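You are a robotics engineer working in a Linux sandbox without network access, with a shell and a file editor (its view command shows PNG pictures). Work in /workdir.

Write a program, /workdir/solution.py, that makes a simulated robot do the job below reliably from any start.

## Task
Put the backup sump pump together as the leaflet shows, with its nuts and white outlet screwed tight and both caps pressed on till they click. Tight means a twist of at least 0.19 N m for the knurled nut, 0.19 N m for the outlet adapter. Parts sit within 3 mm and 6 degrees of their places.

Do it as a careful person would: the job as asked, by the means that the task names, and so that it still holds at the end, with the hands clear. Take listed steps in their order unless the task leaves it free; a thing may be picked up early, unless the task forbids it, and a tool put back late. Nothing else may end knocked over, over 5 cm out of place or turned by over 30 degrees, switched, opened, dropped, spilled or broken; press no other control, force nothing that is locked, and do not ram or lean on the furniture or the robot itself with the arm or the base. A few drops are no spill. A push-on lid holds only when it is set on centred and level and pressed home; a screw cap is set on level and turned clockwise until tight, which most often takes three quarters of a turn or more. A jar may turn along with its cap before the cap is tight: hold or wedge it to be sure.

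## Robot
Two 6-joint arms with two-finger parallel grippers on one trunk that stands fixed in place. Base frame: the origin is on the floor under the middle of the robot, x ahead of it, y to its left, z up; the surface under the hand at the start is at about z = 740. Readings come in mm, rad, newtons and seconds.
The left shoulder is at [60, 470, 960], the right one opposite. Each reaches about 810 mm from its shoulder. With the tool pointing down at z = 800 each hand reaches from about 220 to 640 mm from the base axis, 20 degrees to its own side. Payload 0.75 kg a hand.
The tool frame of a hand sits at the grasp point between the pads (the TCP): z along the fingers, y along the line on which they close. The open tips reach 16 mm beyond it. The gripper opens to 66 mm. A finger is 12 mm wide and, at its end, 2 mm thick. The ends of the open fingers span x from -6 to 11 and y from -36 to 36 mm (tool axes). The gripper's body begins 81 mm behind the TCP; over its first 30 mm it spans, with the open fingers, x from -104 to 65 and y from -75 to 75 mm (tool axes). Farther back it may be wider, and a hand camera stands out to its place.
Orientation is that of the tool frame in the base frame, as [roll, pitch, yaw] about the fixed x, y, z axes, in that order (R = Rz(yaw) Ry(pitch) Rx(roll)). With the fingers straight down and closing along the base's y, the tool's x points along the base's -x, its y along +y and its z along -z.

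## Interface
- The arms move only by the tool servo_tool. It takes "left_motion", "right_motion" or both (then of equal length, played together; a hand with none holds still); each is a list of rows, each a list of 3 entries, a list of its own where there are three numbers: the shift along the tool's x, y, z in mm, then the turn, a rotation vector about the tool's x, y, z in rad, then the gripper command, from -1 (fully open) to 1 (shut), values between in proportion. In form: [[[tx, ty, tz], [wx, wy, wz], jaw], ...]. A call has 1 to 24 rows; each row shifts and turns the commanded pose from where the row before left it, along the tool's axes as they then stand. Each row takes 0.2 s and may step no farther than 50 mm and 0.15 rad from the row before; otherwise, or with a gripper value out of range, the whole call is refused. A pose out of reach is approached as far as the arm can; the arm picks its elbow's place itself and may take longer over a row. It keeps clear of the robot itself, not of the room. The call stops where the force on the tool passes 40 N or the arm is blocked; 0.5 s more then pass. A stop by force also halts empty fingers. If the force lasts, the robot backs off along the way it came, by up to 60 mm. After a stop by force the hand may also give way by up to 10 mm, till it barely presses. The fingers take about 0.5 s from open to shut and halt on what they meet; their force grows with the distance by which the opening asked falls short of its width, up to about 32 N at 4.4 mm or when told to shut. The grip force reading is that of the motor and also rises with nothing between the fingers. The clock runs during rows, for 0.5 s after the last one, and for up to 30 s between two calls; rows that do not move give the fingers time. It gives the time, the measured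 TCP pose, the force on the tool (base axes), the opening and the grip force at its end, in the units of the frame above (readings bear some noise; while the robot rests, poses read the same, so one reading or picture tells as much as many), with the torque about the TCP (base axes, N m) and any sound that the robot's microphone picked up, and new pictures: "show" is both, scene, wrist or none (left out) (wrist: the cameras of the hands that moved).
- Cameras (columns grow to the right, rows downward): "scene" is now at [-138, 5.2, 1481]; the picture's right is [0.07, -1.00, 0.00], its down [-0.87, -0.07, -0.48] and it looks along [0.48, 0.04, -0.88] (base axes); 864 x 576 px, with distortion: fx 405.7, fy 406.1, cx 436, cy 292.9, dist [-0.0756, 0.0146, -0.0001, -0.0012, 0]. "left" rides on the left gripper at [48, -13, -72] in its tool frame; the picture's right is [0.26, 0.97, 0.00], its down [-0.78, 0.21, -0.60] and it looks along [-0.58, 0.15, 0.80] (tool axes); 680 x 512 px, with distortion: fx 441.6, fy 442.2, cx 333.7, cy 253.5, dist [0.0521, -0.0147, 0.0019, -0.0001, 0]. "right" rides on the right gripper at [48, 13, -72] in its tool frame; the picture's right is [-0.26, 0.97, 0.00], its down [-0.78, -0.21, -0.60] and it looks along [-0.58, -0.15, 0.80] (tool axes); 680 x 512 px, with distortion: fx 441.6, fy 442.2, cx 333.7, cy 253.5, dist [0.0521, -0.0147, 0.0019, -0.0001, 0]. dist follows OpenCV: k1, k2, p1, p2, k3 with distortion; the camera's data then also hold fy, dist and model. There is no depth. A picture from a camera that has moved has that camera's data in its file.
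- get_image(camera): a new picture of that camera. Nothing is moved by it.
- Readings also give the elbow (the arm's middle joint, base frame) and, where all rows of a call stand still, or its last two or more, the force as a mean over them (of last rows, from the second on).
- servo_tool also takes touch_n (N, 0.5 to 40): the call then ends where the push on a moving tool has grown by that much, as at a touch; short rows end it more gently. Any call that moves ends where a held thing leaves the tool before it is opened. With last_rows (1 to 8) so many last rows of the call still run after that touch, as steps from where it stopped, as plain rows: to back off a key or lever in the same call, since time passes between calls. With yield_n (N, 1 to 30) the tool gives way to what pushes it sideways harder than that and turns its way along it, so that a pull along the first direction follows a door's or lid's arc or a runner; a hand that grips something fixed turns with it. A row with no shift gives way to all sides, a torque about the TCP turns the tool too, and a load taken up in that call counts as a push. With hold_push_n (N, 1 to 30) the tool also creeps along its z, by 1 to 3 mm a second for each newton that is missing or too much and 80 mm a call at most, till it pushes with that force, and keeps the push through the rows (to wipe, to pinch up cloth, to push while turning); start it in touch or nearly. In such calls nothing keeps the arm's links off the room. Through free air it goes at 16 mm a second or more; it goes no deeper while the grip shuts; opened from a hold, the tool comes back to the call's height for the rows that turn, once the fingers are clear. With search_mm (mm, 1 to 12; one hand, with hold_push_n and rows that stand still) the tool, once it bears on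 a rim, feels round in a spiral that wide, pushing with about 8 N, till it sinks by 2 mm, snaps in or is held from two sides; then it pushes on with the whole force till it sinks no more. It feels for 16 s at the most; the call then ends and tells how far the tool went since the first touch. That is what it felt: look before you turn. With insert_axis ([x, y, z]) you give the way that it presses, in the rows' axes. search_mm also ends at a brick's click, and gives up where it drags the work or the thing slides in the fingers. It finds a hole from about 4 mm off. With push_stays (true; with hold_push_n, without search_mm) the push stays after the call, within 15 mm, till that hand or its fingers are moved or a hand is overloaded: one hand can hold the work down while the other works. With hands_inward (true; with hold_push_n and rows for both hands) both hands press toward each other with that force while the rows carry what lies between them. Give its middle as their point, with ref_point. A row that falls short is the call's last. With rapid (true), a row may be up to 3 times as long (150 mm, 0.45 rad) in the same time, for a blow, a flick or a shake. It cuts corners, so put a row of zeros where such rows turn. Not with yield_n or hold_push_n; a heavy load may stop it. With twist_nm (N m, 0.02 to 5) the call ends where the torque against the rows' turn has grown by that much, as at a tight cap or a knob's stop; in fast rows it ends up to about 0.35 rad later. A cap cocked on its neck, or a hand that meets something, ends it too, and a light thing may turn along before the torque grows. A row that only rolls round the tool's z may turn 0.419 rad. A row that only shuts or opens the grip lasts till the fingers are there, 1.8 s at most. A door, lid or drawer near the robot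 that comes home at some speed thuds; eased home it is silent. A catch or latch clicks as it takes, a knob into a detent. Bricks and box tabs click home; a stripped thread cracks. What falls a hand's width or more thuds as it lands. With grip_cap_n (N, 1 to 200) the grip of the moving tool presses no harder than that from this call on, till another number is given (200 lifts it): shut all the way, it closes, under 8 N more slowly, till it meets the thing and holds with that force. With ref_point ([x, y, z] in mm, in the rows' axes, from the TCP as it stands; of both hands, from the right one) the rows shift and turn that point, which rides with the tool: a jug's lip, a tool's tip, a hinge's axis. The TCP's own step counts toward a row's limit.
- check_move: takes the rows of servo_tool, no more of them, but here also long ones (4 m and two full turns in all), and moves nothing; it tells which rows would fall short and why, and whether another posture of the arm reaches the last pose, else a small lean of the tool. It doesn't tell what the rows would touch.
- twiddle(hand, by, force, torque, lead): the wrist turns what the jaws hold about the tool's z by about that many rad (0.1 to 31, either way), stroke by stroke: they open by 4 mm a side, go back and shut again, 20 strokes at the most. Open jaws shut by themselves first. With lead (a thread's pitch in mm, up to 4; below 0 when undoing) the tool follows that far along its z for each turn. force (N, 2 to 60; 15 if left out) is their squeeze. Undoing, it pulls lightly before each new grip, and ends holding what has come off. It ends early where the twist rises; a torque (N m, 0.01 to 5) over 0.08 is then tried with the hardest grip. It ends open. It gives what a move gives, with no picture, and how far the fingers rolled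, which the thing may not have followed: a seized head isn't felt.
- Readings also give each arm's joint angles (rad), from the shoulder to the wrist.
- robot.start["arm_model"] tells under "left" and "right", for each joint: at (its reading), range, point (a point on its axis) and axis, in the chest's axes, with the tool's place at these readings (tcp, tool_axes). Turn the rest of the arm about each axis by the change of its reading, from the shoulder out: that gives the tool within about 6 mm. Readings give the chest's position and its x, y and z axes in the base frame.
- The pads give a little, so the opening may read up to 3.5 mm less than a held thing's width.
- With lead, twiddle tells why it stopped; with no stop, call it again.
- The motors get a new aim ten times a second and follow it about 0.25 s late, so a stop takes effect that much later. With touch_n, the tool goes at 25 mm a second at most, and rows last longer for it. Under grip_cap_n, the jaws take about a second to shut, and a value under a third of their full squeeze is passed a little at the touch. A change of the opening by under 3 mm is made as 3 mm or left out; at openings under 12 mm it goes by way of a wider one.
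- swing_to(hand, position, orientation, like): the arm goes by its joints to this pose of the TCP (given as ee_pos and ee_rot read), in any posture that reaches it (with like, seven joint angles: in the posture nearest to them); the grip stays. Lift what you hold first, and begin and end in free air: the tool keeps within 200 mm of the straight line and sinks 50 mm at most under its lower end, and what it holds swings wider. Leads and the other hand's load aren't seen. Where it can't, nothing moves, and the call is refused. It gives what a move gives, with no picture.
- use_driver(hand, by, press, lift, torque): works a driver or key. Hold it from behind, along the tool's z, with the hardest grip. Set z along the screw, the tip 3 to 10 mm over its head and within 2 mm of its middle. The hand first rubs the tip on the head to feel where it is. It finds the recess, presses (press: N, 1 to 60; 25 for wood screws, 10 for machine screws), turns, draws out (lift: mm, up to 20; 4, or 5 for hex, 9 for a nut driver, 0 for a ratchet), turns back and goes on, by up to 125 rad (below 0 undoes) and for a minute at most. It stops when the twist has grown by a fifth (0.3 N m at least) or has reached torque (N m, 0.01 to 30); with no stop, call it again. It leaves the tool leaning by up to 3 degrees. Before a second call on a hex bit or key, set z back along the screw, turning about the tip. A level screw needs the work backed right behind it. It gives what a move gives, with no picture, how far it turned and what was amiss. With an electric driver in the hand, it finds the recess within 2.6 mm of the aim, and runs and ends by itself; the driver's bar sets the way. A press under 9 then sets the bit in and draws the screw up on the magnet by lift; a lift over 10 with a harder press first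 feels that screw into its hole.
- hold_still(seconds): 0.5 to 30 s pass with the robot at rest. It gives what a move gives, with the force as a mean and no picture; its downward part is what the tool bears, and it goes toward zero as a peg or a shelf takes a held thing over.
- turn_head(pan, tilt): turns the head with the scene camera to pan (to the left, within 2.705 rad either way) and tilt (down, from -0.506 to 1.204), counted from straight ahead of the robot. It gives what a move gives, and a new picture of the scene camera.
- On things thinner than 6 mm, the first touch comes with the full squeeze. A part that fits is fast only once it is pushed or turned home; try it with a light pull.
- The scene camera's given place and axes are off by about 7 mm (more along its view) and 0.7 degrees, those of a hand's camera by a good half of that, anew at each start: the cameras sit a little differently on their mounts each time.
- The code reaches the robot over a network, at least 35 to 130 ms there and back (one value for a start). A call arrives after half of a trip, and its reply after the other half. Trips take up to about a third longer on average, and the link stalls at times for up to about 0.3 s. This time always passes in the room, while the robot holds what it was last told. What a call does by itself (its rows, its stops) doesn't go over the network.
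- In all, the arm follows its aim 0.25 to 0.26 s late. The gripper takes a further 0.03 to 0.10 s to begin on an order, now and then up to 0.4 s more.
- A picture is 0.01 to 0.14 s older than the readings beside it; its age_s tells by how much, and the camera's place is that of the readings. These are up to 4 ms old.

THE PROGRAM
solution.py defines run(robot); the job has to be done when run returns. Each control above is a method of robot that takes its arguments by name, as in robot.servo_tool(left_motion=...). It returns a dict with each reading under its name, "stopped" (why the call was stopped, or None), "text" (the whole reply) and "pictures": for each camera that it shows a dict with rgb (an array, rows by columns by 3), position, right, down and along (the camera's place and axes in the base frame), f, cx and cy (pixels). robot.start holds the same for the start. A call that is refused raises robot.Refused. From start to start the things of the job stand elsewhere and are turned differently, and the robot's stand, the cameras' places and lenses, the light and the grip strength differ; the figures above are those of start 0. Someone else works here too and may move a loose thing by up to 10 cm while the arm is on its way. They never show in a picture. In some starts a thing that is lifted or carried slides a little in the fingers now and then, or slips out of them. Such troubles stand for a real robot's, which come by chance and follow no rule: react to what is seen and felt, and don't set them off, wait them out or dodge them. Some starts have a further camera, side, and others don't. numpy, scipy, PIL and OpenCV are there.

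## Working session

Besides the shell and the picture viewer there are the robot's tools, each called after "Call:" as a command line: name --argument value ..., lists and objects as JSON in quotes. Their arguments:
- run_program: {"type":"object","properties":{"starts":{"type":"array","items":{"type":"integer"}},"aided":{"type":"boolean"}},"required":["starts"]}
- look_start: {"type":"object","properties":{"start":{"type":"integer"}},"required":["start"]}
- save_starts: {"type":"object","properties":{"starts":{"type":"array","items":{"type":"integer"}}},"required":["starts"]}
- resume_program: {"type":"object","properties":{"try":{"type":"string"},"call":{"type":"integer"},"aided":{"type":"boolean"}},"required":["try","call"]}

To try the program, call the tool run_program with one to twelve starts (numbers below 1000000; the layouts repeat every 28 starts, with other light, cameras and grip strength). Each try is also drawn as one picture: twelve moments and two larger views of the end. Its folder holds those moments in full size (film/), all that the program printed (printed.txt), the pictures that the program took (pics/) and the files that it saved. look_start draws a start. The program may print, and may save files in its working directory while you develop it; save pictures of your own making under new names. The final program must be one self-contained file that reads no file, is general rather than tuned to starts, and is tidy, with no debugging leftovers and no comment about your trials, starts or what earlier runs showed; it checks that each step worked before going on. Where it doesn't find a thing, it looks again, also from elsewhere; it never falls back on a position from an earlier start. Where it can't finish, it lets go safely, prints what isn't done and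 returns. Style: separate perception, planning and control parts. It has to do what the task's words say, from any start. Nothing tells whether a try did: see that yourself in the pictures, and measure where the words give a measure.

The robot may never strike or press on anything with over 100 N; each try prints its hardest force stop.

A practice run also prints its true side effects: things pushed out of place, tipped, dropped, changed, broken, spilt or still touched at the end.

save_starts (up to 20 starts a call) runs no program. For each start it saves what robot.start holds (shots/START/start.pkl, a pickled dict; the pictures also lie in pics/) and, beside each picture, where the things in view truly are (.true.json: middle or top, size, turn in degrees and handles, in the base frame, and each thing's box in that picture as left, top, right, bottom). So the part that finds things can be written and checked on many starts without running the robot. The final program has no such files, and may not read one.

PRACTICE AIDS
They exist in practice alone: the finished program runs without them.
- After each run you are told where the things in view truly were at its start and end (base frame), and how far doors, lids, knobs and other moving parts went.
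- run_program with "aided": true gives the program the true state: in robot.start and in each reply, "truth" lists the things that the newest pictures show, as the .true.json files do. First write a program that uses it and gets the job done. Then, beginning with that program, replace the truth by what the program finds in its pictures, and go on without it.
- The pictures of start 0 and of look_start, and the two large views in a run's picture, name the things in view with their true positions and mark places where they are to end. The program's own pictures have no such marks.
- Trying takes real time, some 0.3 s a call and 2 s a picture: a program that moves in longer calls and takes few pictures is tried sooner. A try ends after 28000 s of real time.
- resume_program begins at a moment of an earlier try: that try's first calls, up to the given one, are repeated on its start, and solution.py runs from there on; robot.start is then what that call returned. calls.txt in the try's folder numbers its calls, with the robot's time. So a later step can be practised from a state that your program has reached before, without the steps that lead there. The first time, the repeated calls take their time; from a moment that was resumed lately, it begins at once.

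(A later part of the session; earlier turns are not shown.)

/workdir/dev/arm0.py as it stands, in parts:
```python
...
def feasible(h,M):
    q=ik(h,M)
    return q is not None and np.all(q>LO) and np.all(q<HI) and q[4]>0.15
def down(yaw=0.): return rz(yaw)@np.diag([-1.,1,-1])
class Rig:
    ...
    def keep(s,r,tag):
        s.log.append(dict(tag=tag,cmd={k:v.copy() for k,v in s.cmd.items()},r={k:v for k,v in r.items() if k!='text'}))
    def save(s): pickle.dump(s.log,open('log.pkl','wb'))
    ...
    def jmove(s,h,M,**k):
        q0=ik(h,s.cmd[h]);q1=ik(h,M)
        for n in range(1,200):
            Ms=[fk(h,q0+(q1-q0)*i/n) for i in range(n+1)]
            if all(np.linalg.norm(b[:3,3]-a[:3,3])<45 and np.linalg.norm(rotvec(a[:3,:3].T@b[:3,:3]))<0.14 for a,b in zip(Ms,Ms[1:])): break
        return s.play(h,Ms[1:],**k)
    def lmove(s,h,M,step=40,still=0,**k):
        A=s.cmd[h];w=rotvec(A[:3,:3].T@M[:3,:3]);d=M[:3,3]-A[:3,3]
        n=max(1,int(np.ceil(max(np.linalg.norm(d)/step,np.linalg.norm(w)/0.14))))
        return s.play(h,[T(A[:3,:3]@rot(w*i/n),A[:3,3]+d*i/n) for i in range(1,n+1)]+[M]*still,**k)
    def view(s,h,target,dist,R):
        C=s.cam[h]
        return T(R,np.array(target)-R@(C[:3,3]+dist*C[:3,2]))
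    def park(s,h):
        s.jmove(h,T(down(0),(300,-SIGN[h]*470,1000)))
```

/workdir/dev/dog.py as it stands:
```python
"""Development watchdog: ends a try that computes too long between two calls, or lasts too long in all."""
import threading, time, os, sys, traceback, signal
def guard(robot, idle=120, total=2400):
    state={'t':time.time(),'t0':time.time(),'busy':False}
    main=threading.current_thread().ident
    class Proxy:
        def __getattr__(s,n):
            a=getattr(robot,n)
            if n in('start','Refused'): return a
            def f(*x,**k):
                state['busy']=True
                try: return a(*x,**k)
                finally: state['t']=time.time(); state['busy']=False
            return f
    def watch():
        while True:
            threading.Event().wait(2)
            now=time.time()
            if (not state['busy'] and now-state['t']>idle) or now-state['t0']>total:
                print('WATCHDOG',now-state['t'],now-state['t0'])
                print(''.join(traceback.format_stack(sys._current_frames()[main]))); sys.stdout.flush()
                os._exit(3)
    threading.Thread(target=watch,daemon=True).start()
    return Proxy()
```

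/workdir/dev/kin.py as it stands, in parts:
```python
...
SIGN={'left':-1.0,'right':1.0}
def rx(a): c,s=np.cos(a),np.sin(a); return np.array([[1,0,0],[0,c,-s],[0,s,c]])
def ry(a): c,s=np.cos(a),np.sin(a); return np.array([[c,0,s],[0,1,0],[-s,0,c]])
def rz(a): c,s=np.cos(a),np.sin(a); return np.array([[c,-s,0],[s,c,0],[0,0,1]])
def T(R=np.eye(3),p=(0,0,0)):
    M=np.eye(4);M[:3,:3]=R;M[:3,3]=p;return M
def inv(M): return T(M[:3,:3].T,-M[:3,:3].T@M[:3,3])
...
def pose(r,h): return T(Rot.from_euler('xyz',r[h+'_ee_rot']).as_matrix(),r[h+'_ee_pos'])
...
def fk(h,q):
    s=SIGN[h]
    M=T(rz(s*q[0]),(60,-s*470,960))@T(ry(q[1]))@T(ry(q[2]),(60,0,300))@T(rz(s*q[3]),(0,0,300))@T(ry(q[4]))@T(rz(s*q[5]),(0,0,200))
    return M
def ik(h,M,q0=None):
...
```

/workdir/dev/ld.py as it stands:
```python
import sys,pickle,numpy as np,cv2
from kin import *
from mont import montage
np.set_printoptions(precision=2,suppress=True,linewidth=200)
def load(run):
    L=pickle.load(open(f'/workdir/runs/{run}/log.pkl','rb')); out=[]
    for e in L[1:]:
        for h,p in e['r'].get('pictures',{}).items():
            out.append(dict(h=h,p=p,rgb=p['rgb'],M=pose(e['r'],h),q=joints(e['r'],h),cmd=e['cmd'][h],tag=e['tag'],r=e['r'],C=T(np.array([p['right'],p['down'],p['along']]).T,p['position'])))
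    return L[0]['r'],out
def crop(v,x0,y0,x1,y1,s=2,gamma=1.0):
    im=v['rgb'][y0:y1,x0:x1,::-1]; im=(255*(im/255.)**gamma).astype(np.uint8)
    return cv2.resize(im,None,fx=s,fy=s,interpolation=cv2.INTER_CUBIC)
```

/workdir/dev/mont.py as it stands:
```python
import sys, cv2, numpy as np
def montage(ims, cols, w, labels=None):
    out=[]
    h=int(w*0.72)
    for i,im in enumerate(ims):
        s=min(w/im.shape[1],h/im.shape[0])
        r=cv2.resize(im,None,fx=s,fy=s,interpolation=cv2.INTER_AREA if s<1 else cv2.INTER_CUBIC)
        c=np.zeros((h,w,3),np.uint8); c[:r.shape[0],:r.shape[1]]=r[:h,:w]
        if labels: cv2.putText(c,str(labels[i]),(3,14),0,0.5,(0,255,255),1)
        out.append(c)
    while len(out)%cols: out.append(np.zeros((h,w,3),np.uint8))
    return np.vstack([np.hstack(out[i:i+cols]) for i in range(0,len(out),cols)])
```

View /workdir/view/a.png

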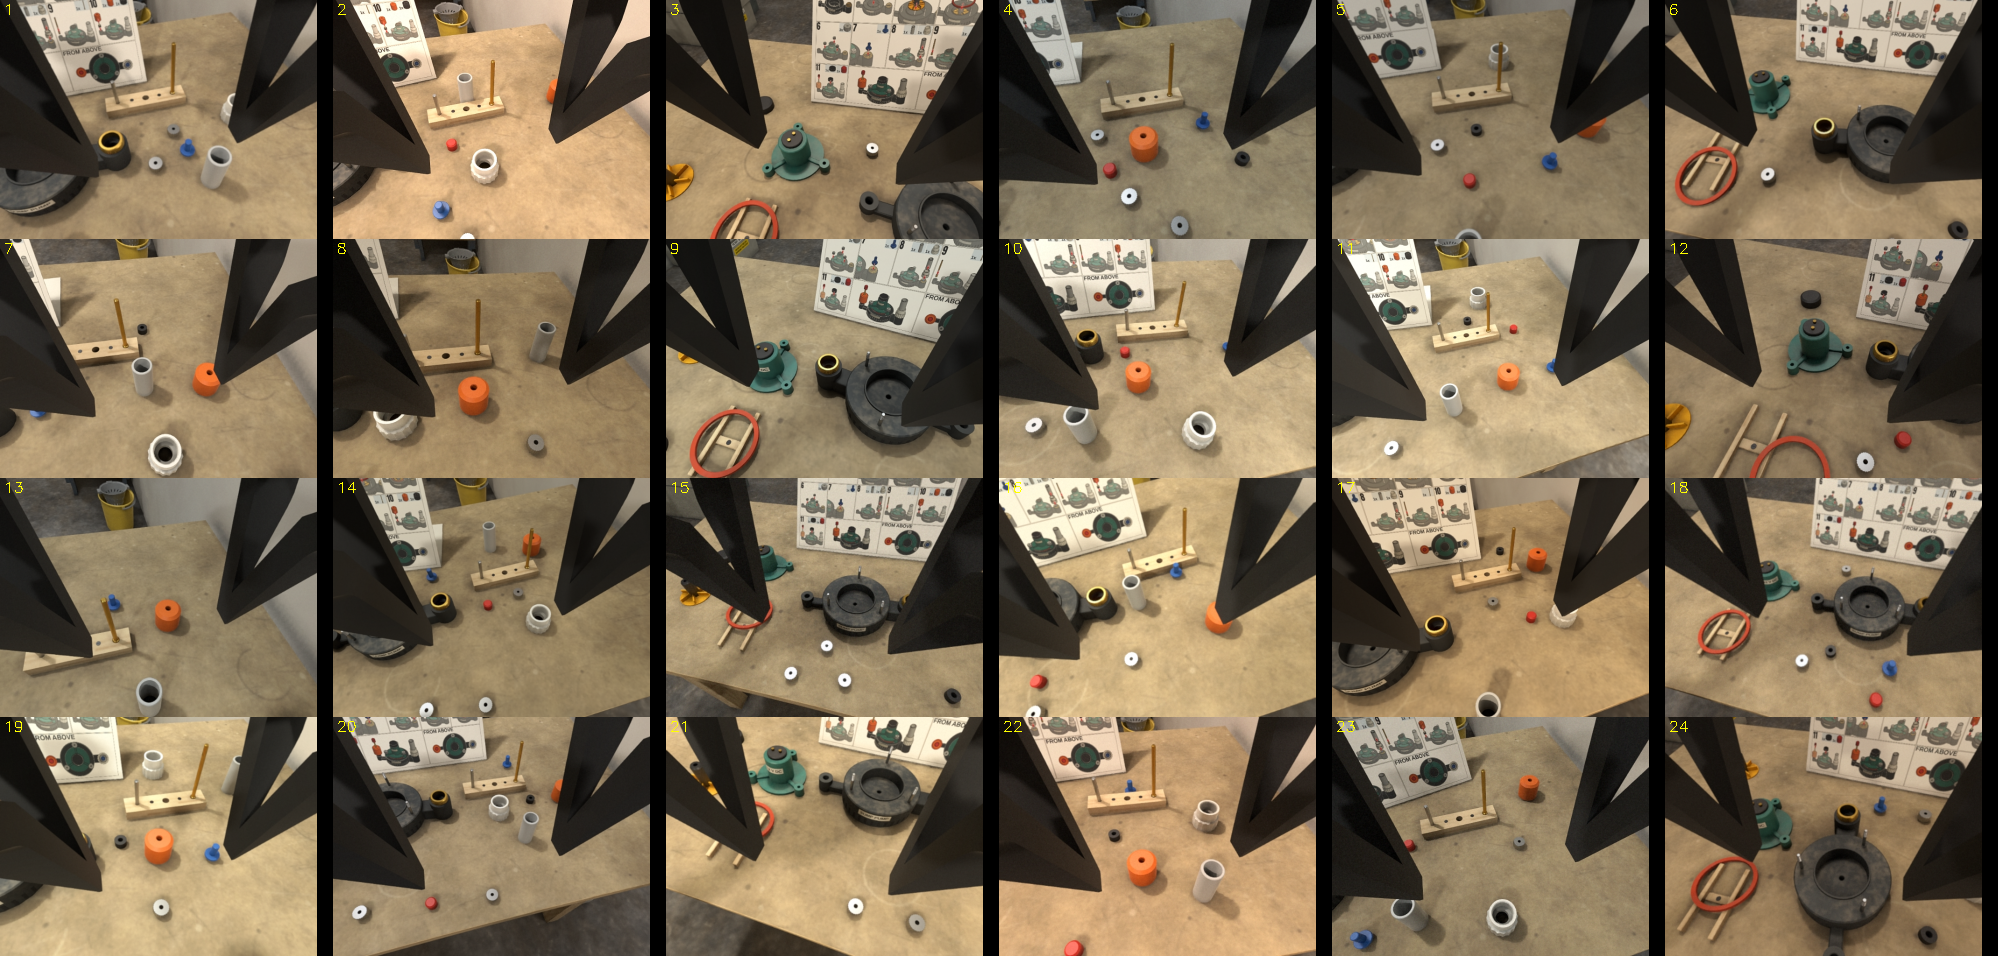

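```bash
cd /workdir/dev; python3 -c "
from ld import *
st,V=load('007_start0')
def c(i,x,y,w):
    im=V[i]['rgb'][::-1,::-1,::-1]; x=int(x*1.78);y=int(y*1.78)
    im=im[max(0,y-int(w*.36)):y+int(w*.36),max(0,x-w//2):x+w//2]
    return (255*(im/255.)**0.7).astype(np.uint8)
ims=[c(1,210,150,200),c(4,207,155,220),c(10,205,172,280),c(25,248,166,150),c(25,155,183,220),c(22,220,152,260),c(31,240,175,130),c(37,235,170,170),c(40,238,166,110),c(46,180,235,110),c(12,320,55,280),c(33,180,175,130),c(27,195,160,280),c(39,140,75,200),c(9,192,165,430),c(7,215,160,330)]
cv2.imwrite('../view/a.png',montage(ims,4,500))"
```

```text
(no output)
```

View /workdir/view/a.png

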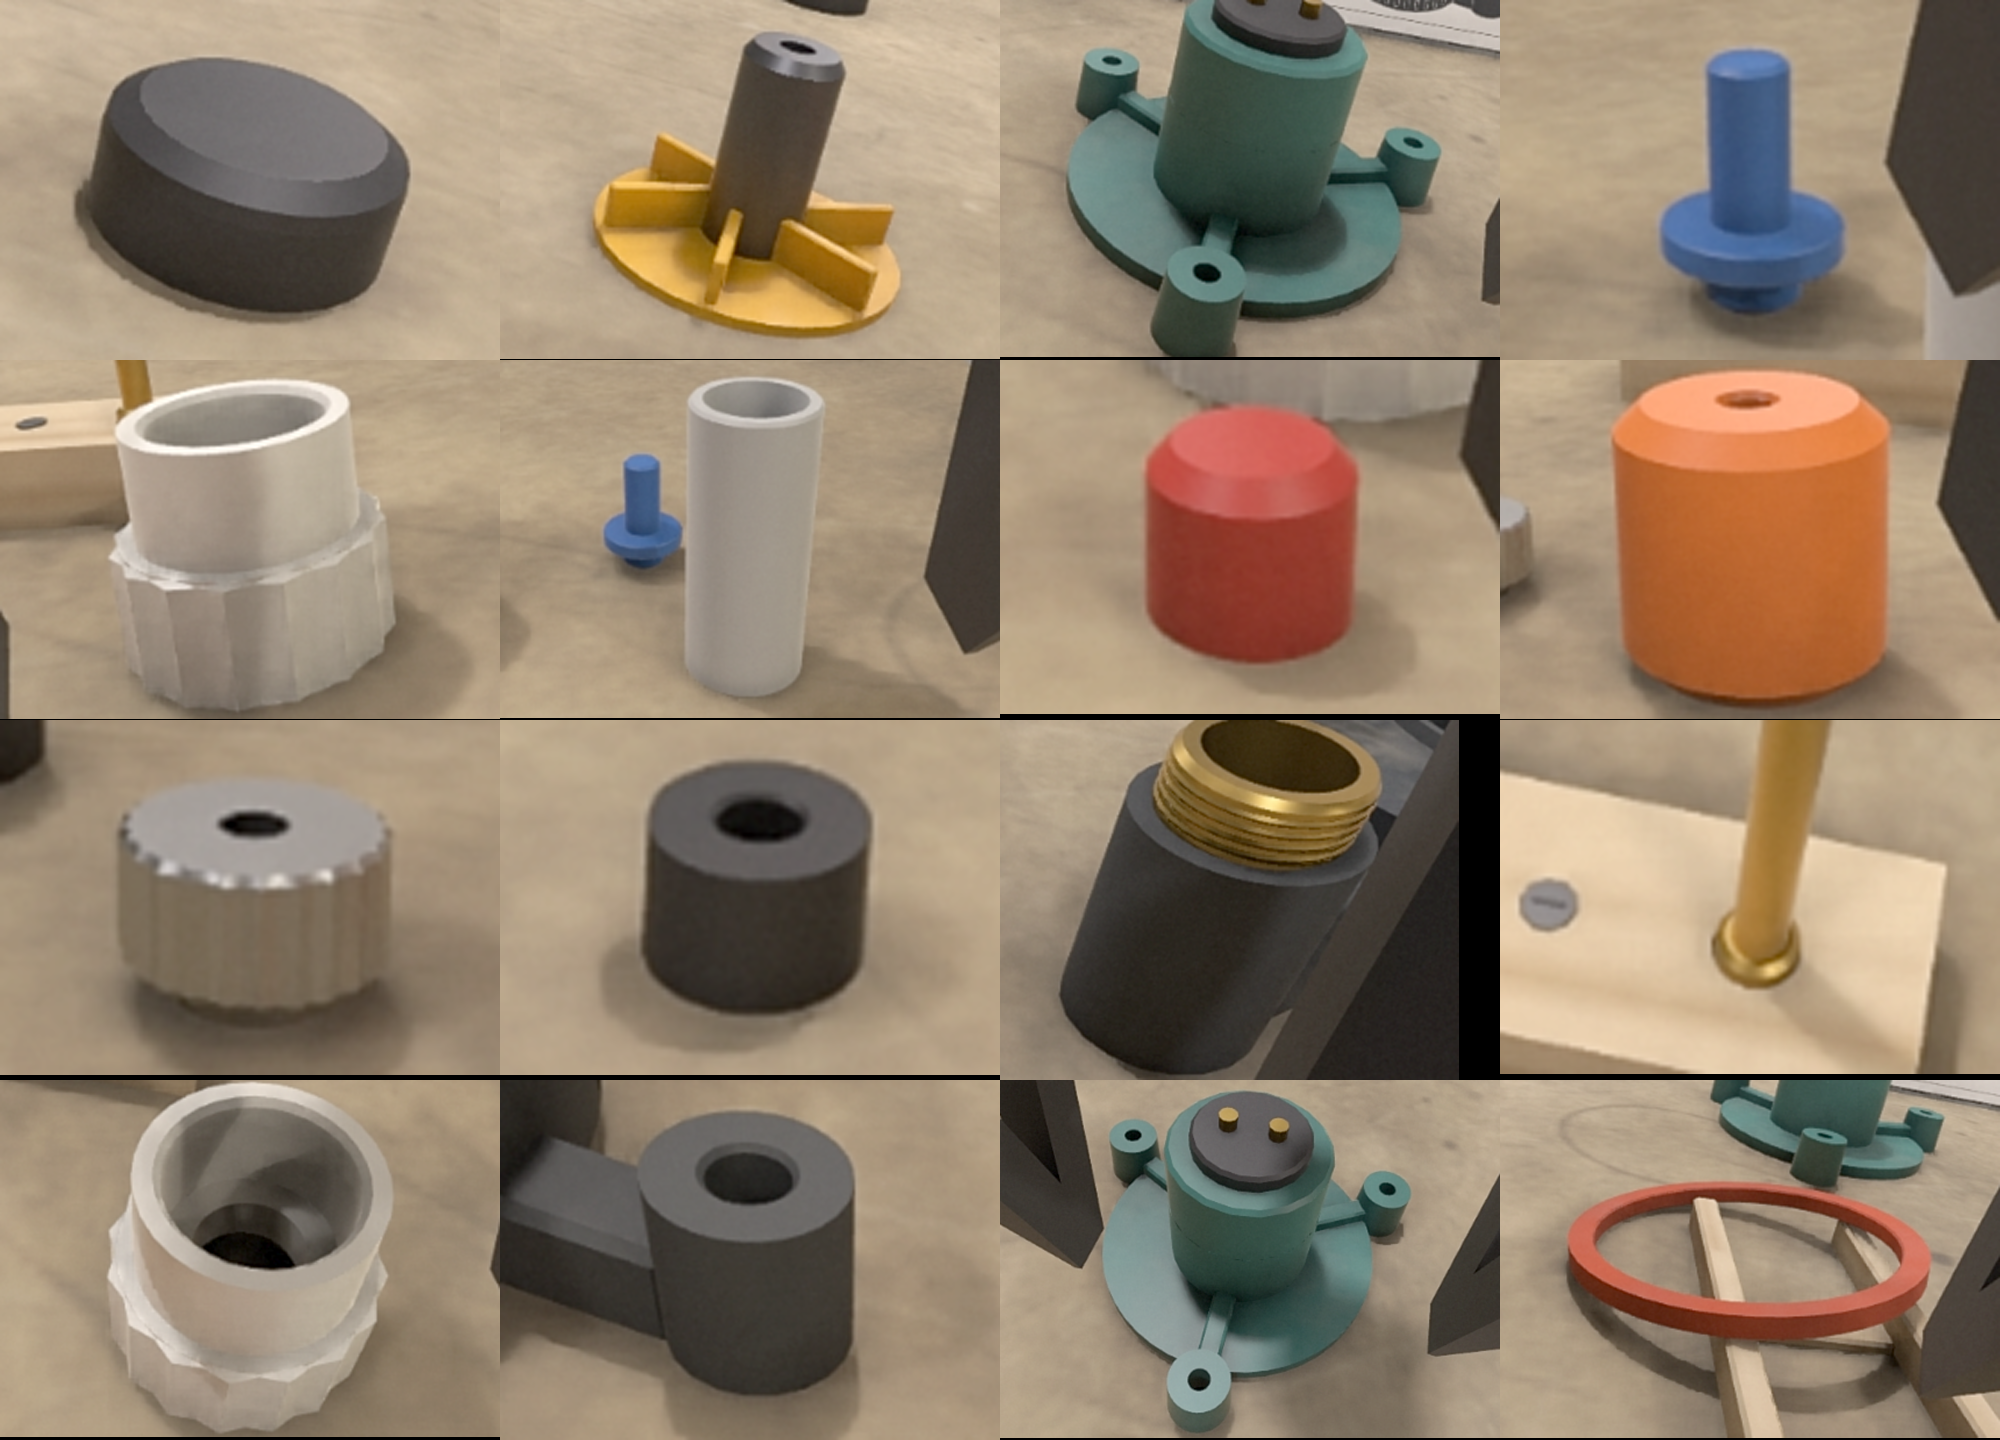

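```bash
cd /workdir; cat > solution.py <<'E'
import sys; sys.path.insert(0,'/workdir/dev')
from arm0 import *
from dog import guard
def run(robot):
    robot=guard(robot,total=900)
    np.set_printoptions(precision=2,suppress=True,linewidth=200)
    g=Rig(robot); rng=np.random.default_rng(0)
    things=robot.start['truth']
    tg={t['name']:np.array(t['centre']) for t in things}
    g.park('right')
    def sync(h,M):
        q=ik(h,M)
        try:
            t=g.r['clock']
            g.r=robot.swing_to(hand=h,position=M[:3,3].tolist(),orientation=Rot.from_matrix(M[:3,:3]).as_euler('xyz').tolist(),like=np.insert(q,2,0).tolist())
            g.cmd[h]=M; g.keep(g.r,'swing'); print('swing',round(g.r['clock']-t,1),pose(g.r,h)[:3,3]-M[:3,3])
        except robot.Refused as e: print('refused',e)
    for h in ['left','right']:
        s=SIGN[h]; sh=np.array([60,-s*470])
        n=0
        for k in range(3000):
            c=tg['pump housing'] if n%4!=3 else (tg['pump motor'] if h=='left' else tg['outlet adapter'])
            az=np.arctan2(*(c[:2]-sh)[::-1])
            R=rz(az)@ry(-rng.uniform(-0.4,0.7))@rx(rng.uniform(-0.3,0.3))@down(rng.uniform(-2.6,2.6))
            M=g.view(h,c+rng.normal(0,12,3),rng.uniform(210,340),R)
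            if not feasible(h,M) or M[2,3]<915 or M[0,3]<250 or M[0,3]>600 or ik(h,M)[4]<0.4 or abs(ik(h,M)[3])>1.2: continue
            q0=ik(h,g.cmd[h]);q1=ik(h,M)
            P=[fk(h,q0+(q1-q0)*a) for a in np.linspace(0,1,12)]
            if min(p[2,3] for p in P)<905 or max(p[0,3] for p in P)>610: continue
            r=g.jmove(h,M,show='wrist',tag='view')
            if 'reach' in r['text'] or n==3: sync(h,M)
            n+=1
            if n>=22: break
        M=T(rz(s*0.5)@ry(0.3)@down(0),(400,-s*330,920)); g.jmove(h,M)
        for j in (-1,-0.5,0,0.5,0.8,1): 
            r=g.lmove(h,M,jaw=j,still=3,show='wrist',tag='jaw'); print(j,r[h+'_gripper_width'],r[h+'_finger_force'],r['clock'])
        g.lmove(h,M,jaw=-1)
        g.park(h)
    r=robot.get_image(camera='scene')
    g.save()
E
```

```text
(no output)
```

Call:
run_program --starts '[3,9,18]' --aided true

```text
start 3: the program ran to its end; ended at 214 s after 74 calls; force stops 0; side effects: none; picture: runs/008_start3/film.png
truly, at the start (base frame, mm): pump housing middle [414.0, 80.0, 782.0], turned -94.0 degrees; impeller shaft middle [540.0, -95.0, 782.0], turned -90.0 degrees; impeller middle [380.0, 580.0, 766.0], turned 141.0 degrees; seal ring middle [328.0, 386.0, 755.0], turned -86.0 degrees; pump motor middle [487.0, 347.0, 776.0], turned 168.0 degrees; check poppet middle [587.0, -158.0, 759.0], turned -55.0 degrees; riser pipe middle [303.0, -105.0, 780.0], turned 96.0 degrees; float rod middle [540.0, -215.0, 811.0], turned -90.0 degrees; float bumper middle [344.0, -283.0, 747.0], turned 70.0 degrees; float middle [643.0, -269.0, 765.0], turned 157.0 degrees; knurled nut middle [291.0, 170.0, 748.0], turned -72.0 degrees; knurled nut middle [449.0, -136.0, 748.0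], turned -175.0 degrees; knurled nut middle [532.0, 209.0, 748.0], turned -113.0 degrees; terminal cap middle [603.0, 490.0, 750.0], turned -108.0 degrees; outlet adapter middle [347.0, -176.0, 763.0], turned -57.0 degrees; float stop middle [238.0, 66.0, 749.0], turned 77.0 degrees
truly, at the end (base frame, mm): pump housing middle [414.0, 80.0, 782.0], turned -94.0 degrees; impeller shaft middle [540.0, -95.0, 782.0], turned -90.0 degrees; impeller middle [380.0, 580.0, 766.0], turned 141.0 degrees; seal ring middle [328.0, 386.0, 755.0], turned -86.0 degrees; pump motor middle [487.0, 347.0, 776.0], turned 168.0 degrees; check poppet middle [587.0, -158.0, 759.0], turned -55.0 degrees; riser pipe middle [303.0, -105.0, 780.0], turned 96.0 degrees; float rod middle [540.0, -215.0, 811.0], turned -90.0 degrees; float bumper middle [344.0, -283.0, 747.0], turned 70.0 degrees; float middle [643.0, -269.0, 765.0], turned 157.0 degrees; knurled nut middle [291.0, 170.0, 748.0], turned -72.0 degrees; knurled nut middle [449.0, -136.0, 748.0], turned -175.0 degrees; knurled nut middle [532.0, 209.0, 748.0], turned -113.0 degrees; terminal cap middle [603.0, 490.0, 750.0], turned -108.0 degrees; outlet adapter middle [347.0, -176.0, 763.0], turned -57.0 degrees; float stop middle [238.0, 66.0, 749.0], turned 77.0 degrees
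swing 0.9 [ -1.95   0.01 -10.1 ]
-1 66.0 0.0 95.5
-0.5 49.9 0.0 97.1
0 33.0 0.1 98.8
0.5 16.9 0.1 100.3
0.8 5.9 0.1 102.0
1 0.0 22.4 103.4
swing 0.8 [ 0.1  -0.22 -3.7 ]
-1 66.0 0.0 203.8
-0.5 49.9 0.0 205.5
0 33.0 0.1 207.1
0.5 16.9 0.2 208.7
0.8 5.9 0.1 210.1
1 0.0 22.7 211.5

start 9: the program ran to its end; ended at 172 s after 72 calls; force stops 0; side effects: none; picture: runs/008_start9/film.png
truly, at the start (base frame, mm): pump housing middle [521.0, 147.0, 782.0], turned 80.0 degrees; impeller shaft middle [590.0, -95.0, 782.0], turned -90.0 degrees; impeller middle [534.0, 577.0, 766.0], turned 83.0 degrees; seal ring middle [375.0, 385.0, 755.0], turned -90.0 degrees; pump motor middle [541.0, 383.0, 776.0], turned -93.0 degrees; check poppet middle [505.0, -174.0, 759.0], turned -25.0 degrees; riser pipe middle [448.0, -147.0, 780.0], turned -144.0 degrees; float rod middle [590.0, -215.0, 811.0], turned -90.0 degrees; float bumper middle [360.0, -8.0, 747.0], turned 109.0 degrees; float middle [451.0, -273.0, 765.0], turned -114.0 degrees; knurled nut middle [306.0, 46.0, 748.0], turned 116.0 degrees; knurled nut middle [339.0, 246.0, 748.0], turned 143.0 degrees; knurled nut middle [466.0, -39.0, 748.0], turned -42.0 degrees; terminal cap middle [330.0, 504.0, 750.0], turned 117.0 degrees; outlet adapter middle [331.0, 122.0, 763.0], turned 30.0 degrees; float stop middle [403.0, -75.0, 749.0], turned -3.0 degrees
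truly, at the end (base frame, mm): pump housing middle [521.0, 147.0, 782.0], turned 80.0 degrees; impeller shaft middle [590.0, -95.0, 782.0], turned -90.0 degrees; impeller middle [534.0, 577.0, 766.0], turned 83.0 degrees; seal ring middle [375.0, 385.0, 755.0], turned -90.0 degrees; pump motor middle [541.0, 383.0, 776.0], turned -93.0 degrees; check poppet middle [505.0, -174.0, 759.0], turned -25.0 degrees; riser pipe middle [448.0, -147.0, 780.0], turned -144.0 degrees; float rod middle [590.0, -215.0, 811.0], turned -90.0 degrees; float bumper middle [360.0, -8.0, 747.0], turned 109.0 degrees; float middle [451.0, -273.0, 765.0], turned -114.0 degrees; knurled nut middle [306.0, 46.0, 748.0], turned 116.0 degrees; knurled nut middle [339.0, 246.0, 748.0], turned 143.0 degrees; knurled nut middle [466.0, -39.0, 748.0], turned -42.0 degrees; terminal cap middle [330.0, 504.0, 750.0], turned 117.0 degrees; outlet adapter middle [331.0, 122.0, 763.0], turned 30.0 degrees; float stop middle [403.0, -75.0, 749.0], turned -3.0 degrees
swing 0.8 [-1.01 -0.37 -8.81]
-1 66.0 0.1 92.7
-0.5 50.0 0.1 94.2
0 33.0 0.0 95.8
0.5 17.0 0.0 97.3
0.8 6.0 0.0 98.9
1 0.0 25.8 100.7
swing 0.8 [ -0.36  -1.97 -19.  ]
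-1 66.0 0.0 161.3
-0.5 50.0 0.0 162.8
0 33.0 0.1 164.4
0.5 17.0 0.2 166.4
0.8 6.0 0.0 167.9
1 0.0 25.9 169.3

start 18: the program ran to its end; ended at 204 s after 74 calls; force stops 0; side effects: none; picture: runs/008_start18/film.png
truly, at the start (base frame, mm): pump housing middle [503.0, 89.0, 782.0], turned -87.0 degrees; impeller shaft middle [590.0, -95.0, 782.0], turned -90.0 degrees; impeller middle [692.0, 542.0, 766.0], turned -80.0 degrees; seal ring middle [376.0, 385.0, 755.0], turned -92.0 degrees; pump motor middle [541.0, 353.0, 776.0], turned -56.0 degrees; check poppet middle [379.0, 36.0, 759.0], turned 55.0 degrees; riser pipe middle [406.0, -235.0, 780.0], turned -16.0 degrees; float rod middle [590.0, -215.0, 811.0], turned -90.0 degrees; float bumper middle [386.0, 152.0, 747.0], turned -59.0 degrees; float middle [712.0, -217.0, 765.0], turned 100.0 degrees; knurled nut middle [620.0, 167.0, 748.0], turned -62.0 degrees; knurled nut middle [351.0, 201.0, 748.0], turned 142.0 degrees; knurled nut middle [487.0, -206.0, 748.0], turned -20.0 degrees; terminal cap middle [557.0, 496.0, 750.0], turned -36.0 degrees; outlet adapter middle [534.0, -300.0, 763.0], turned 175.0 degrees; float stop middle [319.0, 55.0, 749.0], turned -128.0 degrees
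truly, at the end (base frame, mm): pump housing middle [503.0, 89.0, 782.0], turned -87.0 degrees; impeller shaft middle [590.0, -95.0, 782.0], turned -90.0 degrees; impeller middle [692.0, 542.0, 766.0], turned -80.0 degrees; seal ring middle [376.0, 385.0, 755.0], turned -92.0 degrees; pump motor middle [541.0, 353.0, 776.0], turned -56.0 degrees; check poppet middle [379.0, 36.0, 759.0], turned 55.0 degrees; riser pipe middle [406.0, -235.0, 780.0], turned -16.0 degrees; float rod middle [590.0, -215.0, 811.0], turned -90.0 degrees; float bumper middle [386.0, 152.0, 747.0], turned -59.0 degrees; float middle [712.0, -217.0, 765.0], turned 100.0 degrees; knurled nut middle [620.0, 167.0, 748.0], turned -62.0 degrees; knurled nut middle [351.0, 201.0, 748.0], turned 142.0 degrees; knurled nut middle [487.0, -206.0, 748.0], turned -20.0 degrees; terminal cap middle [557.0, 496.0, 750.0], turned -36.0 degrees; outlet adapter middle [534.0, -300.0, 763.0], turned 175.0 degrees; float stop middle [319.0, 55.0, 749.0], turned -128.0 degrees
swing 0.8 [ -1.7    0.6  -14.74]
-1 65.9 0.0 90.0
-0.5 50.0 0.2 91.6
0 33.0 0.0 93.2
0.5 17.0 0.1 94.8
0.8 6.1 0.0 96.3
1 0.0 23.0 97.9
swing 0.8 [-1.84 -1.41 -8.46]
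-1 65.9 0.0 192.6
-0.5 50.0 0.1 194.1
0 33.0 0.0 195.7
0.5 17.0 0.1 197.3
0.8 6.1 0.0 198.8
1 0.0 23.0 200.4
```

```bash
cd /workdir; ls runs
```

```text
003_start2
004_start2
005_start0
006_start0
007_start0
008_start18
008_start3
008_start9
```

```bash
mkdir -p /workdir/dev/src; cd /workdir/dev; cat > geo.py <<'E'
import numpy as np, cv2
from kin import *
MATERIALS=['table','wood','dark','steel','brass','white','grey','green','yellow','red','orange','blue']
TONE=np.array([(0,0,0),(.3,0,0),(-.9,-.2,.3),(.1,-.15,.25),(0,.15,-.7),(.35,-.13,.22),(.05,-.17,.3),(-.45,-.6,.2),(0,.25,-1.1),(-.4,.9,.25),(-.1,.55,-.4),(-.35,-.75,.75)])
class Shape:
    def __init__(s,*bodies,boxes=()):
        F=[];V=[];s.vid=[]
        for b,(x,y,prof) in enumerate(bodies):
            m=None;pts=[]
            for c in prof:
                if isinstance(c,str): m=MATERIALS.index(c)
                else: pts.append((c[0],c[1],m))
            nrm=[]
            for i,(a,c) in enumerate(zip(pts,pts[1:])):
                F.append((x,y,a[0],a[1],c[0],c[1],c[2])); s.vid.append((len(V)+i,len(V)+i+1))
                n=np.array([c[1]-a[1],a[0]-c[0]]);nrm.append(n/np.linalg.norm(n))
            for i,a in enumerate(pts):
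                n=nrm[max(i-1,0)]+nrm[min(i,len(nrm)-1)]
                V.append((x,y,a[0],a[1],*(n/np.linalg.norm(n)),b))
        s.F=np.array(F,float);s.V=np.array(V,float);s.vid=np.array(s.vid)
        s.boxes=[(np.array(lo,float),np.array(hi,float),rz(a),MATERIALS.index(m)) for lo,hi,a,m in boxes]
        s.height=s.V[:,3].max(); s.radius=(np.hypot(s.V[:,0],s.V[:,1])+s.V[:,2]).max()
        s.material=np.r_[s.F[:,6],[b[3] for b in s.boxes]].astype(int)
    def cast(s,o,d):
        x,y,r0,z0,r1,z1,_=s.F.T
        ox,oy=o[0]-x,o[1]-y; dx,dy,dz=d[:,0:1],d[:,1:2],d[:,2:3]
        flat=np.abs(z1-z0)<1e-6
        with np.errstate(all='ignore'):
            k=np.where(flat,0,(r1-r0)/(z1-z0)); ro=r0+k*(o[2]-z0)
            a=dx*dx+dy*dy-(k*dz)**2; b=ox*dx+oy*dy-ro*k*dz; c=ox*ox+oy*oy-ro*ro
            root=np.sqrt(b*b-a*c); t=np.full(a.shape,np.inf)
            for u in ((-b-root)/a,(-b+root)/a):
                z=o[2]+u*dz
                t=np.where(~flat&(u>0)&((z-z0)*(z-z1)<=0)&(u<t),u,t)
            u=(z0-o[2])/dz; r=np.hypot(ox+u*dx,oy+u*dy)
            t=np.where(flat&(u>0)&((r-r0)*(r-r1)<=0),u,t)
            for lo,hi,R,_ in s.boxes:
                a,b=(lo-o@R)/(d@R),(hi-o@R)/(d@R)
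                near,far=np.minimum(a,b).max(1),np.maximum(a,b).min(1)
                t=np.c_[t,np.where((near<far)&(near>0),near,np.inf)]
        f=t.argmin(1)
        return t[np.arange(len(t)),f],f
    def outline(s,o,step):
        out=[]
        for i,(x,y,r,z,nr,nz,_) in enumerate(s.V):
            if r<1e-6: continue
            n=int(np.clip(2*np.pi*r/step,8,120)); a=(np.arange(n)+0.5)*2*np.pi/n; c,sn=np.cos(a),np.sin(a); e=np.ones(n)
            out.append(np.c_[x+r*c,y+r*sn,z*e,-sn,c,0*e,nr*c,nr*sn,nz*e,i*e,i*e,0*e,a])
        for (x,y,r0,z0,r1,z1,_),(i,j) in zip(s.F,s.vid):
            L=np.hypot(r1-r0,z1-z0); nr,nz=(z1-z0)/L,(r0-r1)/L
            if nr<0.2 or L<step*0.7: continue
            c=(r0-nz*(o[2]-z0)/nr)/np.hypot(o[0]-x,o[1]-y)
            if abs(c)>=1: continue
            n=max(1,int(L/step)); u=(np.arange(n)+0.5)/n; e=np.ones(n); r=r0+(r1-r0)*u
            for a in np.arctan2(o[1]-y,o[0]-x)+np.arccos(c)*np.array([-1,1]):
                ca,sa=np.cos(a),np.sin(a)
                out.append(np.c_[x+r*ca,y+r*sa,z0+(z1-z0)*u,-nz*ca*e,-nz*sa*e,nr*e,nr*ca*e,nr*sa*e,nz*e,i*e,j*e,u,a*e])
        return np.vstack(out)
def ring_of(R,angles,prof): return [(R*np.cos(np.radians(a)),R*np.sin(np.radians(a)),prof) for a in angles]
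exec(open('/workdir/dev/shapes.py').read())
LAB=np.array([[1/3,1/3,1/3],[1,-1,0],[0,-1,1]])
class Pic:
    def __init__(s,p,mask=None):
        s.K=np.array([[p['f'],0,p['cx']],[0,p.get('fy',p['f']),p['cy']],[0,0,1]])
        s.rgb=cv2.undistort(p['rgb'],s.K,np.array(p['dist'],float))
        s.f=p['f'];s.h,s.w=s.rgb.shape[:2]
        s.im=cv2.GaussianBlur(s.rgb.astype(np.float32),(0,0),0.7)
        s.free=cv2.erode(cv2.undistort(np.full((s.h,s.w),255,np.uint8),s.K,np.array(p['dist'],float)),np.ones((5,5)),borderValue=0)>250
        if mask is not None: s.free&=~mask
    def project(s,P): q=P@s.K.T; return q[...,:2]/np.maximum(q[...,2:],1e-3)
    def rays(s,uv): d=np.c_[uv,np.ones(len(uv))]@np.linalg.inv(s.K).T; return d/np.linalg.norm(d,axis=1,keepdims=True)
    def sample(s,im,uv):
        sh=uv.shape[:-1]; m=uv.reshape(sh[0],-1,2).astype(np.float32)
        return cv2.remap(im,m,None,cv2.INTER_LINEAR,borderMode=cv2.BORDER_REPLICATE).reshape(sh+im.shape[2:])
    def is_free(s,uv):
        u=np.clip(np.rint(uv[...,0]),0,s.w-1).astype(int);v=np.clip(np.rint(uv[...,1]),0,s.h-1).astype(int)
        return s.free[v,u]
def apply(M,P): return P@M[:3,:3].T+M[:3,3]
def cast_all(scene,d):
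    t=np.full(len(d),np.inf);f=np.full(len(d),-1);m=np.zeros(len(d),int)
    for k,(sh,M) in enumerate(scene):
        c=apply(M,np.array([0,0,sh.height/2]))
        near=np.flatnonzero(c@c-(d@c)**2<sh.radius**2+sh.height**2/4+1)
        if not len(near): continue
        tt,ff=sh.cast(inv(M)[:3,3],d[near]@M[:3,:3]); b=tt<t[near]; near=near[b]
        t[near]=tt[b];f[near]=1000*k+ff[b];m[near]=sh.material[ff[b]]
    return t,f,m
def visible_outline(pic,sh,M,others=(),px=5):
    o=inv(M)[:3,3]; O=sh.outline(o,px*np.linalg.norm(o-[0,0,sh.height/2])/pic.f)
    P=apply(M,O[:,:3]); uv=pic.project(P); k=pic.is_free(uv)&(P[:,2]>20); O,P,uv=O[k],P[k],uv[k]
    scene=[(sh,M)]+list(others)
    Q=apply(M,O[:,:3]+0.08*O[:,6:9]); L=np.linalg.norm(Q,axis=1)
    k=cast_all(scene,Q/L[:,None])[0]>L; O,P,uv=O[k],P[k],uv[k]
    t=pic.project(P+O[:,3:6]@M[:3,:3].T*0.1)-uv; n=np.c_[-t[:,1],t[:,0]]/np.linalg.norm(t,axis=1,keepdims=True)
    N=len(O); _,f,m=cast_all(scene,pic.rays(np.vstack([uv+n*d for d in(-0.6,0.6,-2.5,2.5)])))
    f=f.reshape(4,N);m=m.reshape(4,N)
    same=m[0]==m[1]
    k=(f[0]!=f[1])&(m[0]==m[2])&(m[1]==m[3])&(~same|((f[0]==f[2])&(f[1]==f[3])))
    return O[k],uv[k],n[k],m[0][k],m[1][k]
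WEIGH=np.array([0.6,1.3,1.3])
def edge_strength(pic,uv,n,ma,mb,reach):
    s=np.arange(-reach-2,reach+3); t=np.c_[n[:,1],-n[:,0]]
    pts=uv[:,None]+n[:,None]*s[None,:,None]
    I=sum(pic.sample(pic.im,pts+t[:,None]*k) for k in(-1.5,0,1.5))/3
    g=I[:,2:]-I[:,:-2]; mean=(I[:,2:]+I[:,:-2])/2
    G=((g/(mean+12))@LAB.T)*WEIGH
    e=(TONE[mb]-TONE[ma])*WEIGH; size=np.linalg.norm(e,axis=1); same=ma==mb
    e/=np.maximum(size,1e-6)[:,None]
    S=np.einsum('nsk,nk->ns',G,e)
    loose=np.abs(G[...,0])
    shiny=np.isin(ma,(3,4,6))|np.isin(mb,(3,4,6))
    S=np.where(same[:,None],loose,np.where(shiny[:,None],np.maximum(S,0.6*loose),S))
    return S,np.linalg.norm(g,axis=2),pic.is_free(pts[:,1:-1])
def match(pic,uv,n,ma,mb,reach):
    S,A,free=edge_strength(pic,uv,n,ma,mb,reach)
    off=np.arange(-reach,reach+1)
    peak=(A[:,1:-1]>=A[:,:-2])&(A[:,1:-1]>A[:,2:])&free[:,1:-1]
    Sc=S[:,1:-1]; W=np.where(peak,np.clip(Sc,0,None)/(np.abs(Sc)+0.12),0)
    j=(W*np.exp(-0.5*(off/(0.7*reach))**2)).argmax(1); i=np.arange(len(j))
    a,b,c=A[i,j],A[i,j+1],A[i,j+2]
    d=off[j]+np.clip(0.5*(a-c)/np.minimum(a-2*b+c,-1e-6),-0.5,0.5)
    return d,np.where(W[i,j]>0.13,W[i,j],0)
def pix_jac(pic,P,n):
    g=np.c_[n[:,0]*pic.K[0,0]/P[:,2],n[:,1]*pic.K[1,1]/P[:,2],-(n[:,0]*pic.K[0,0]*P[:,0]+n[:,1]*pic.K[1,1]*P[:,1])/P[:,2]**2]
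    return g
def best_shift(pic,sets,reach):
    uv,n,ma,mb=[np.concatenate(x) for x in zip(*sets)]
    im=cv2.GaussianBlur(pic.im,(0,0),1.2); Lg=(np.log(im+12)@LAB.T*WEIGH).astype(np.float32)
    gy,gx=np.gradient(Lg,axis=(0,1)); gx*=pic.free[...,None];gy*=pic.free[...,None]
    k=np.linspace(0,len(uv)-1,min(len(uv),250)).astype(int); uv,n,ma,mb=uv[k],n[k],ma[k],mb[k]
    r=np.arange(-reach,reach+1,2); D=np.stack(np.meshgrid(r,r),-1).reshape(-1,2)
    pts=uv[:,None]+D[None]
    G=pic.sample(gx,pts)*n[:,0,None,None]+pic.sample(gy,pts)*n[:,1,None,None]
    e=(TONE[mb]-TONE[ma])*WEIGH;e/=np.maximum(np.linalg.norm(e,axis=1),1e-6)[:,None]
    S=np.where((ma==mb)[:,None],0.5*np.abs(G[...,0]),np.einsum('nsk,nk->ns',G,e))
    sc=(S/(np.abs(S)+0.03)).mean(0); j=sc.argmax()
    return D[j],sc[j]
def draw(pic,scene,scale=1,gamma=0.7):
    im=cv2.resize((255*(pic.rgb[...,::-1]/255.)**gamma).astype(np.uint8),None,fx=scale,fy=scale,interpolation=cv2.INTER_CUBIC)
    for k,(sh,M) in enumerate(scene):
        O,uv,n,ma,mb=visible_outline(pic,sh,M,scene[:k]+scene[k+1:])
        for p,s in zip(uv,ma==mb): cv2.circle(im,tuple(np.rint(((p+.5)*scale-.5)*4).astype(int)),4,(255,255,0) if s else (0,255,0),-1,cv2.LINE_AA,2)
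    return im
E
cat > shapes.py <<'E'
STUD=['steel',(3,40),(3,83),(2.2,84),(0,84)]
LUG=['green',(3.5,0),(10,0),(10,18),(3.5,18),(3.5,0)]
SHAPES={
'pump housing':Shape((0,0,['dark',(0,0),(76,0),(76,38),(74,40),(44.5,40),(44.5,44),(41,44),(41,18),(5,18),(4.5,17),(4.5,2)]),
   (112,0,['dark',(0,0),(24,0),(24,42),(19,42),'brass',(19,54),(17.5,56),(14.5,56),(14.5,36),'dark',(8,36),(8,10)]),
   (-123,0,['dark',(0,0),(15,0),(15,30),(7,30),(5.5,28.5),(5.5,5)]),*ring_of(65,(90,210,330),STUD),
   boxes=[((70,-13,2),(95,13,28),0,'dark'),((-112,-9,2),(-70,9,16),0,'dark')]),
'impeller shaft':Shape((0,0,['steel',(0,0),(3,0),(4,1),(4,75),(3,76),(0,76)])),
'impeller':Shape((0,0,['yellow',(4.5,0),(38,0),(38,3),(11,3),'dark',(11,49.5),(9,52),(4.5,52),(4.5,0)])),
'seal ring':Shape((0,0,['red',(46,0),(53,0),(53,6),(46,6),(46,0)])),
'pump motor':Shape((0,0,['green',(0,6),(55,6),(55,11),(26,11),(26,60),(24,62),(19,62),'dark',(19,67),(0,67)]),*ring_of(65,(90,210,330),LUG),
   (8,0,['brass',(2.5,67),(2.5,73),(0,73)]),(-8,0,['brass',(2.5,67),(2.5,73),(0,73)])),
'check poppet':Shape((0,0,['blue',(0,0),(7,0),(7,8),(13.5,8),(13.5,13),(6,13),(6,37),(5,38),(0,38)])),
'riser pipe':Shape((0,0,['grey',(13,0),(15.5,0),(16.5,1),(16.5,79),(15.5,80),(13,80),(13,0)])),
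'float rod':Shape((0,0,['brass',(0,0),(4,0),(4,16),(6,16),(6,19),(4,19),(4,134),(3,135),(0,135)])),
'float bumper':Shape((0,0,['dark',(4.5,0),(11,0),(11,14),(4.5,14),(4.5,0)])),
'float':Shape((0,0,['orange',(5,0),(19,0),(24,5),(24,45),(19,50),(5,50),(5,0)])),
'knurled nut':Shape((0,0,['steel',(3,0),(8,0),(8,4),(12.2,4),(12.2,17),(3.2,17),'dark',(3.2,0)])),
'terminal cap':Shape((0,0,['dark',(0,0),(25,0),(25,16),(21,20),(0,20)])),
'outlet adapter':Shape((0,0,['white',(19,0),(25.3,0),(25.3,24),(21,24),(21,47),(17.5,47),(17,46),(17,26),(12,26),'dark',(12,18)])),
'float stop':Shape((0,0,['red',(0,0),(10.5,0),(10.5,16),(8,19),(0,19)])),
}
E
python3 -c "
from ld import *
st,V=load('008_start3')
J=[v for v in V if v['tag']=='jaw']
ims=[(255*(v['rgb'][...,::-1]/255.)**0.6).astype(np.uint8) for v in J]
cv2.imwrite('../view/a.png',montage([ims[i] for i in (0,2,5,6,8,11)],3,680))"
```

```text
(no output)
```

View /workdir/view/a.png

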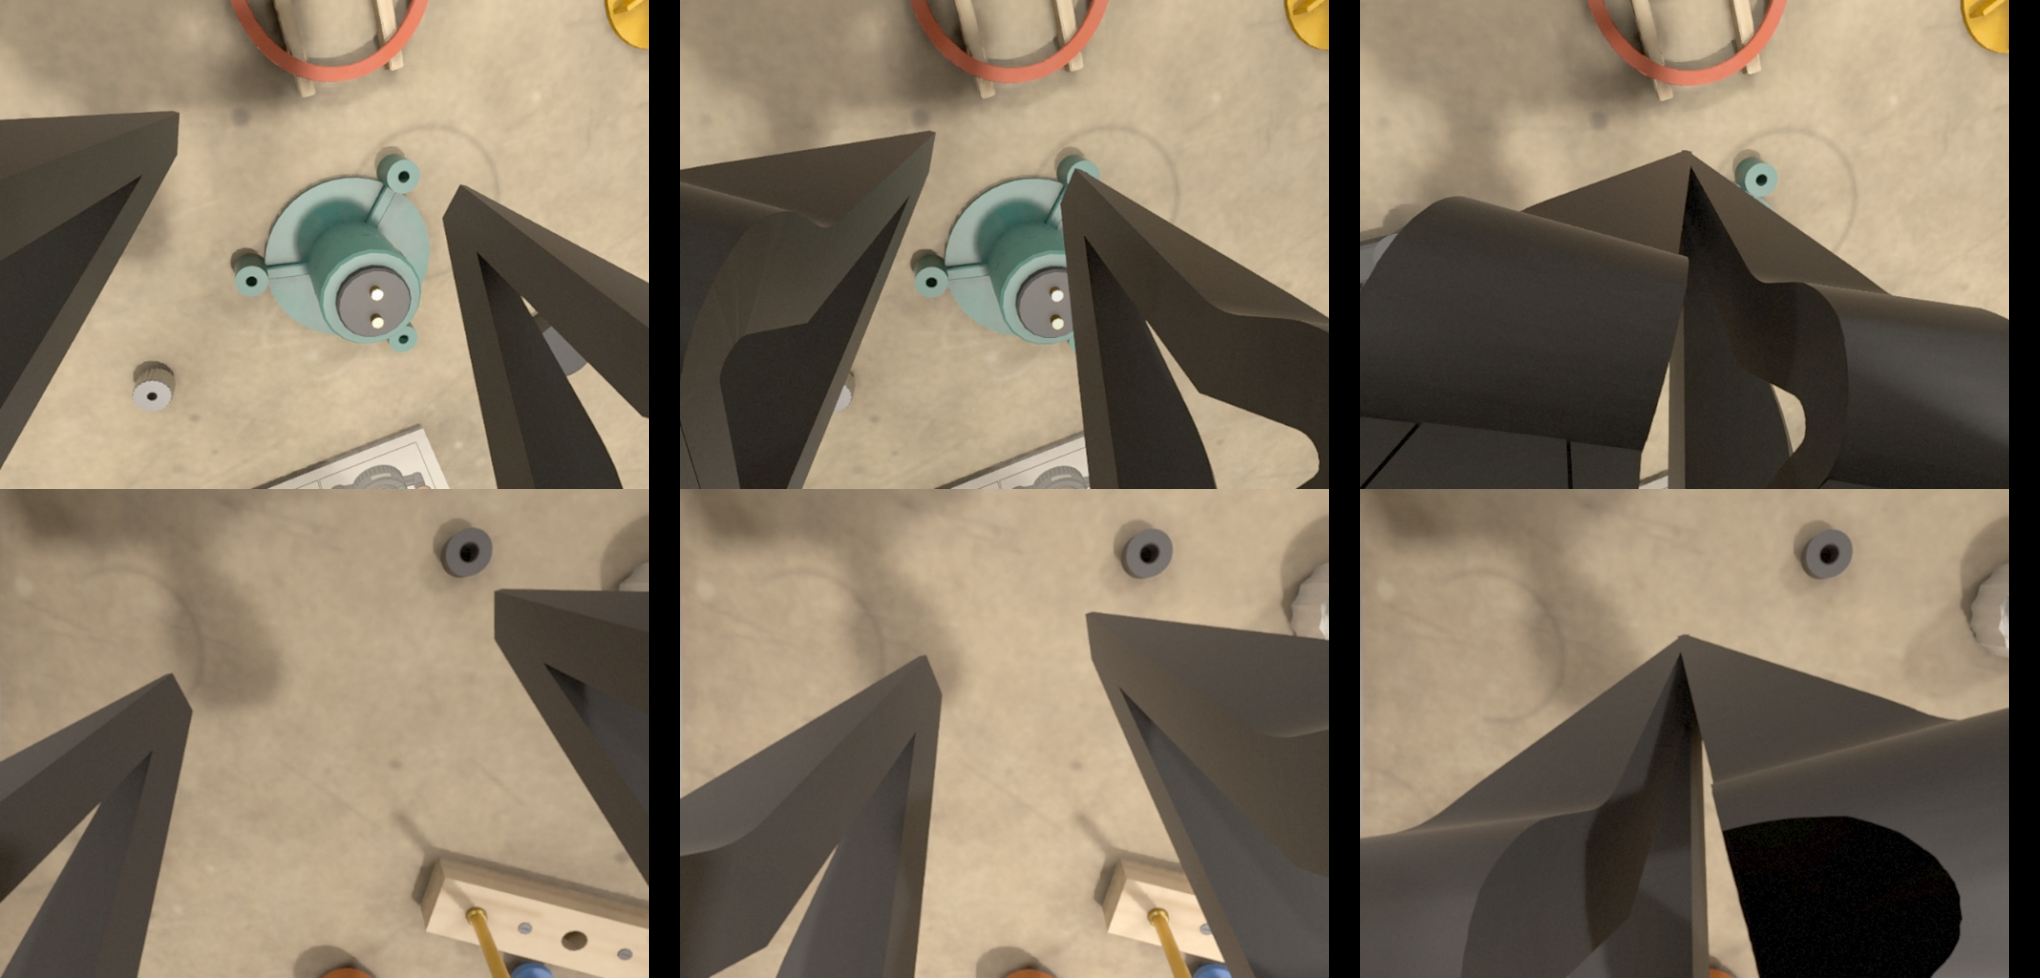

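```bash
cd /workdir/dev; python3 -c "
from ld import *
from geo import *
out=[]
for h in ['left','right']:
    acc=0
    for s in range(28):
        d=pickle.load(open(f'../shots/{s}/start.pkl','rb'));p=d['pictures'][h]
        g=Pic(p).rgb.mean(2); acc=acc+(g<0.55*np.percentile(g,65))
    out.append((acc/28*255).astype(np.uint8))
st,V=load('008_start3')
J=[v for v in V if v['tag']=='jaw']
z=[]
for i,(x,y) in ((0,(180,140)),(0,(480,220)),(6,(190,210)),(6,(520,130))):
    im=Pic(J[i]['p']).rgb[y-60:y+60,x-85:x+85,::-1]; z.append(cv2.resize((255*(im/255.)**0.5).astype(np.uint8),None,fx=2,fy=2,interpolation=cv2.INTER_CUBIC))
cv2.imwrite('../view/a.png',np.vstack([cv2.cvtColor(np.hstack(out),cv2.COLOR_GRAY2BGR),np.hstack(z)]))"
```

```text
(no output)
```

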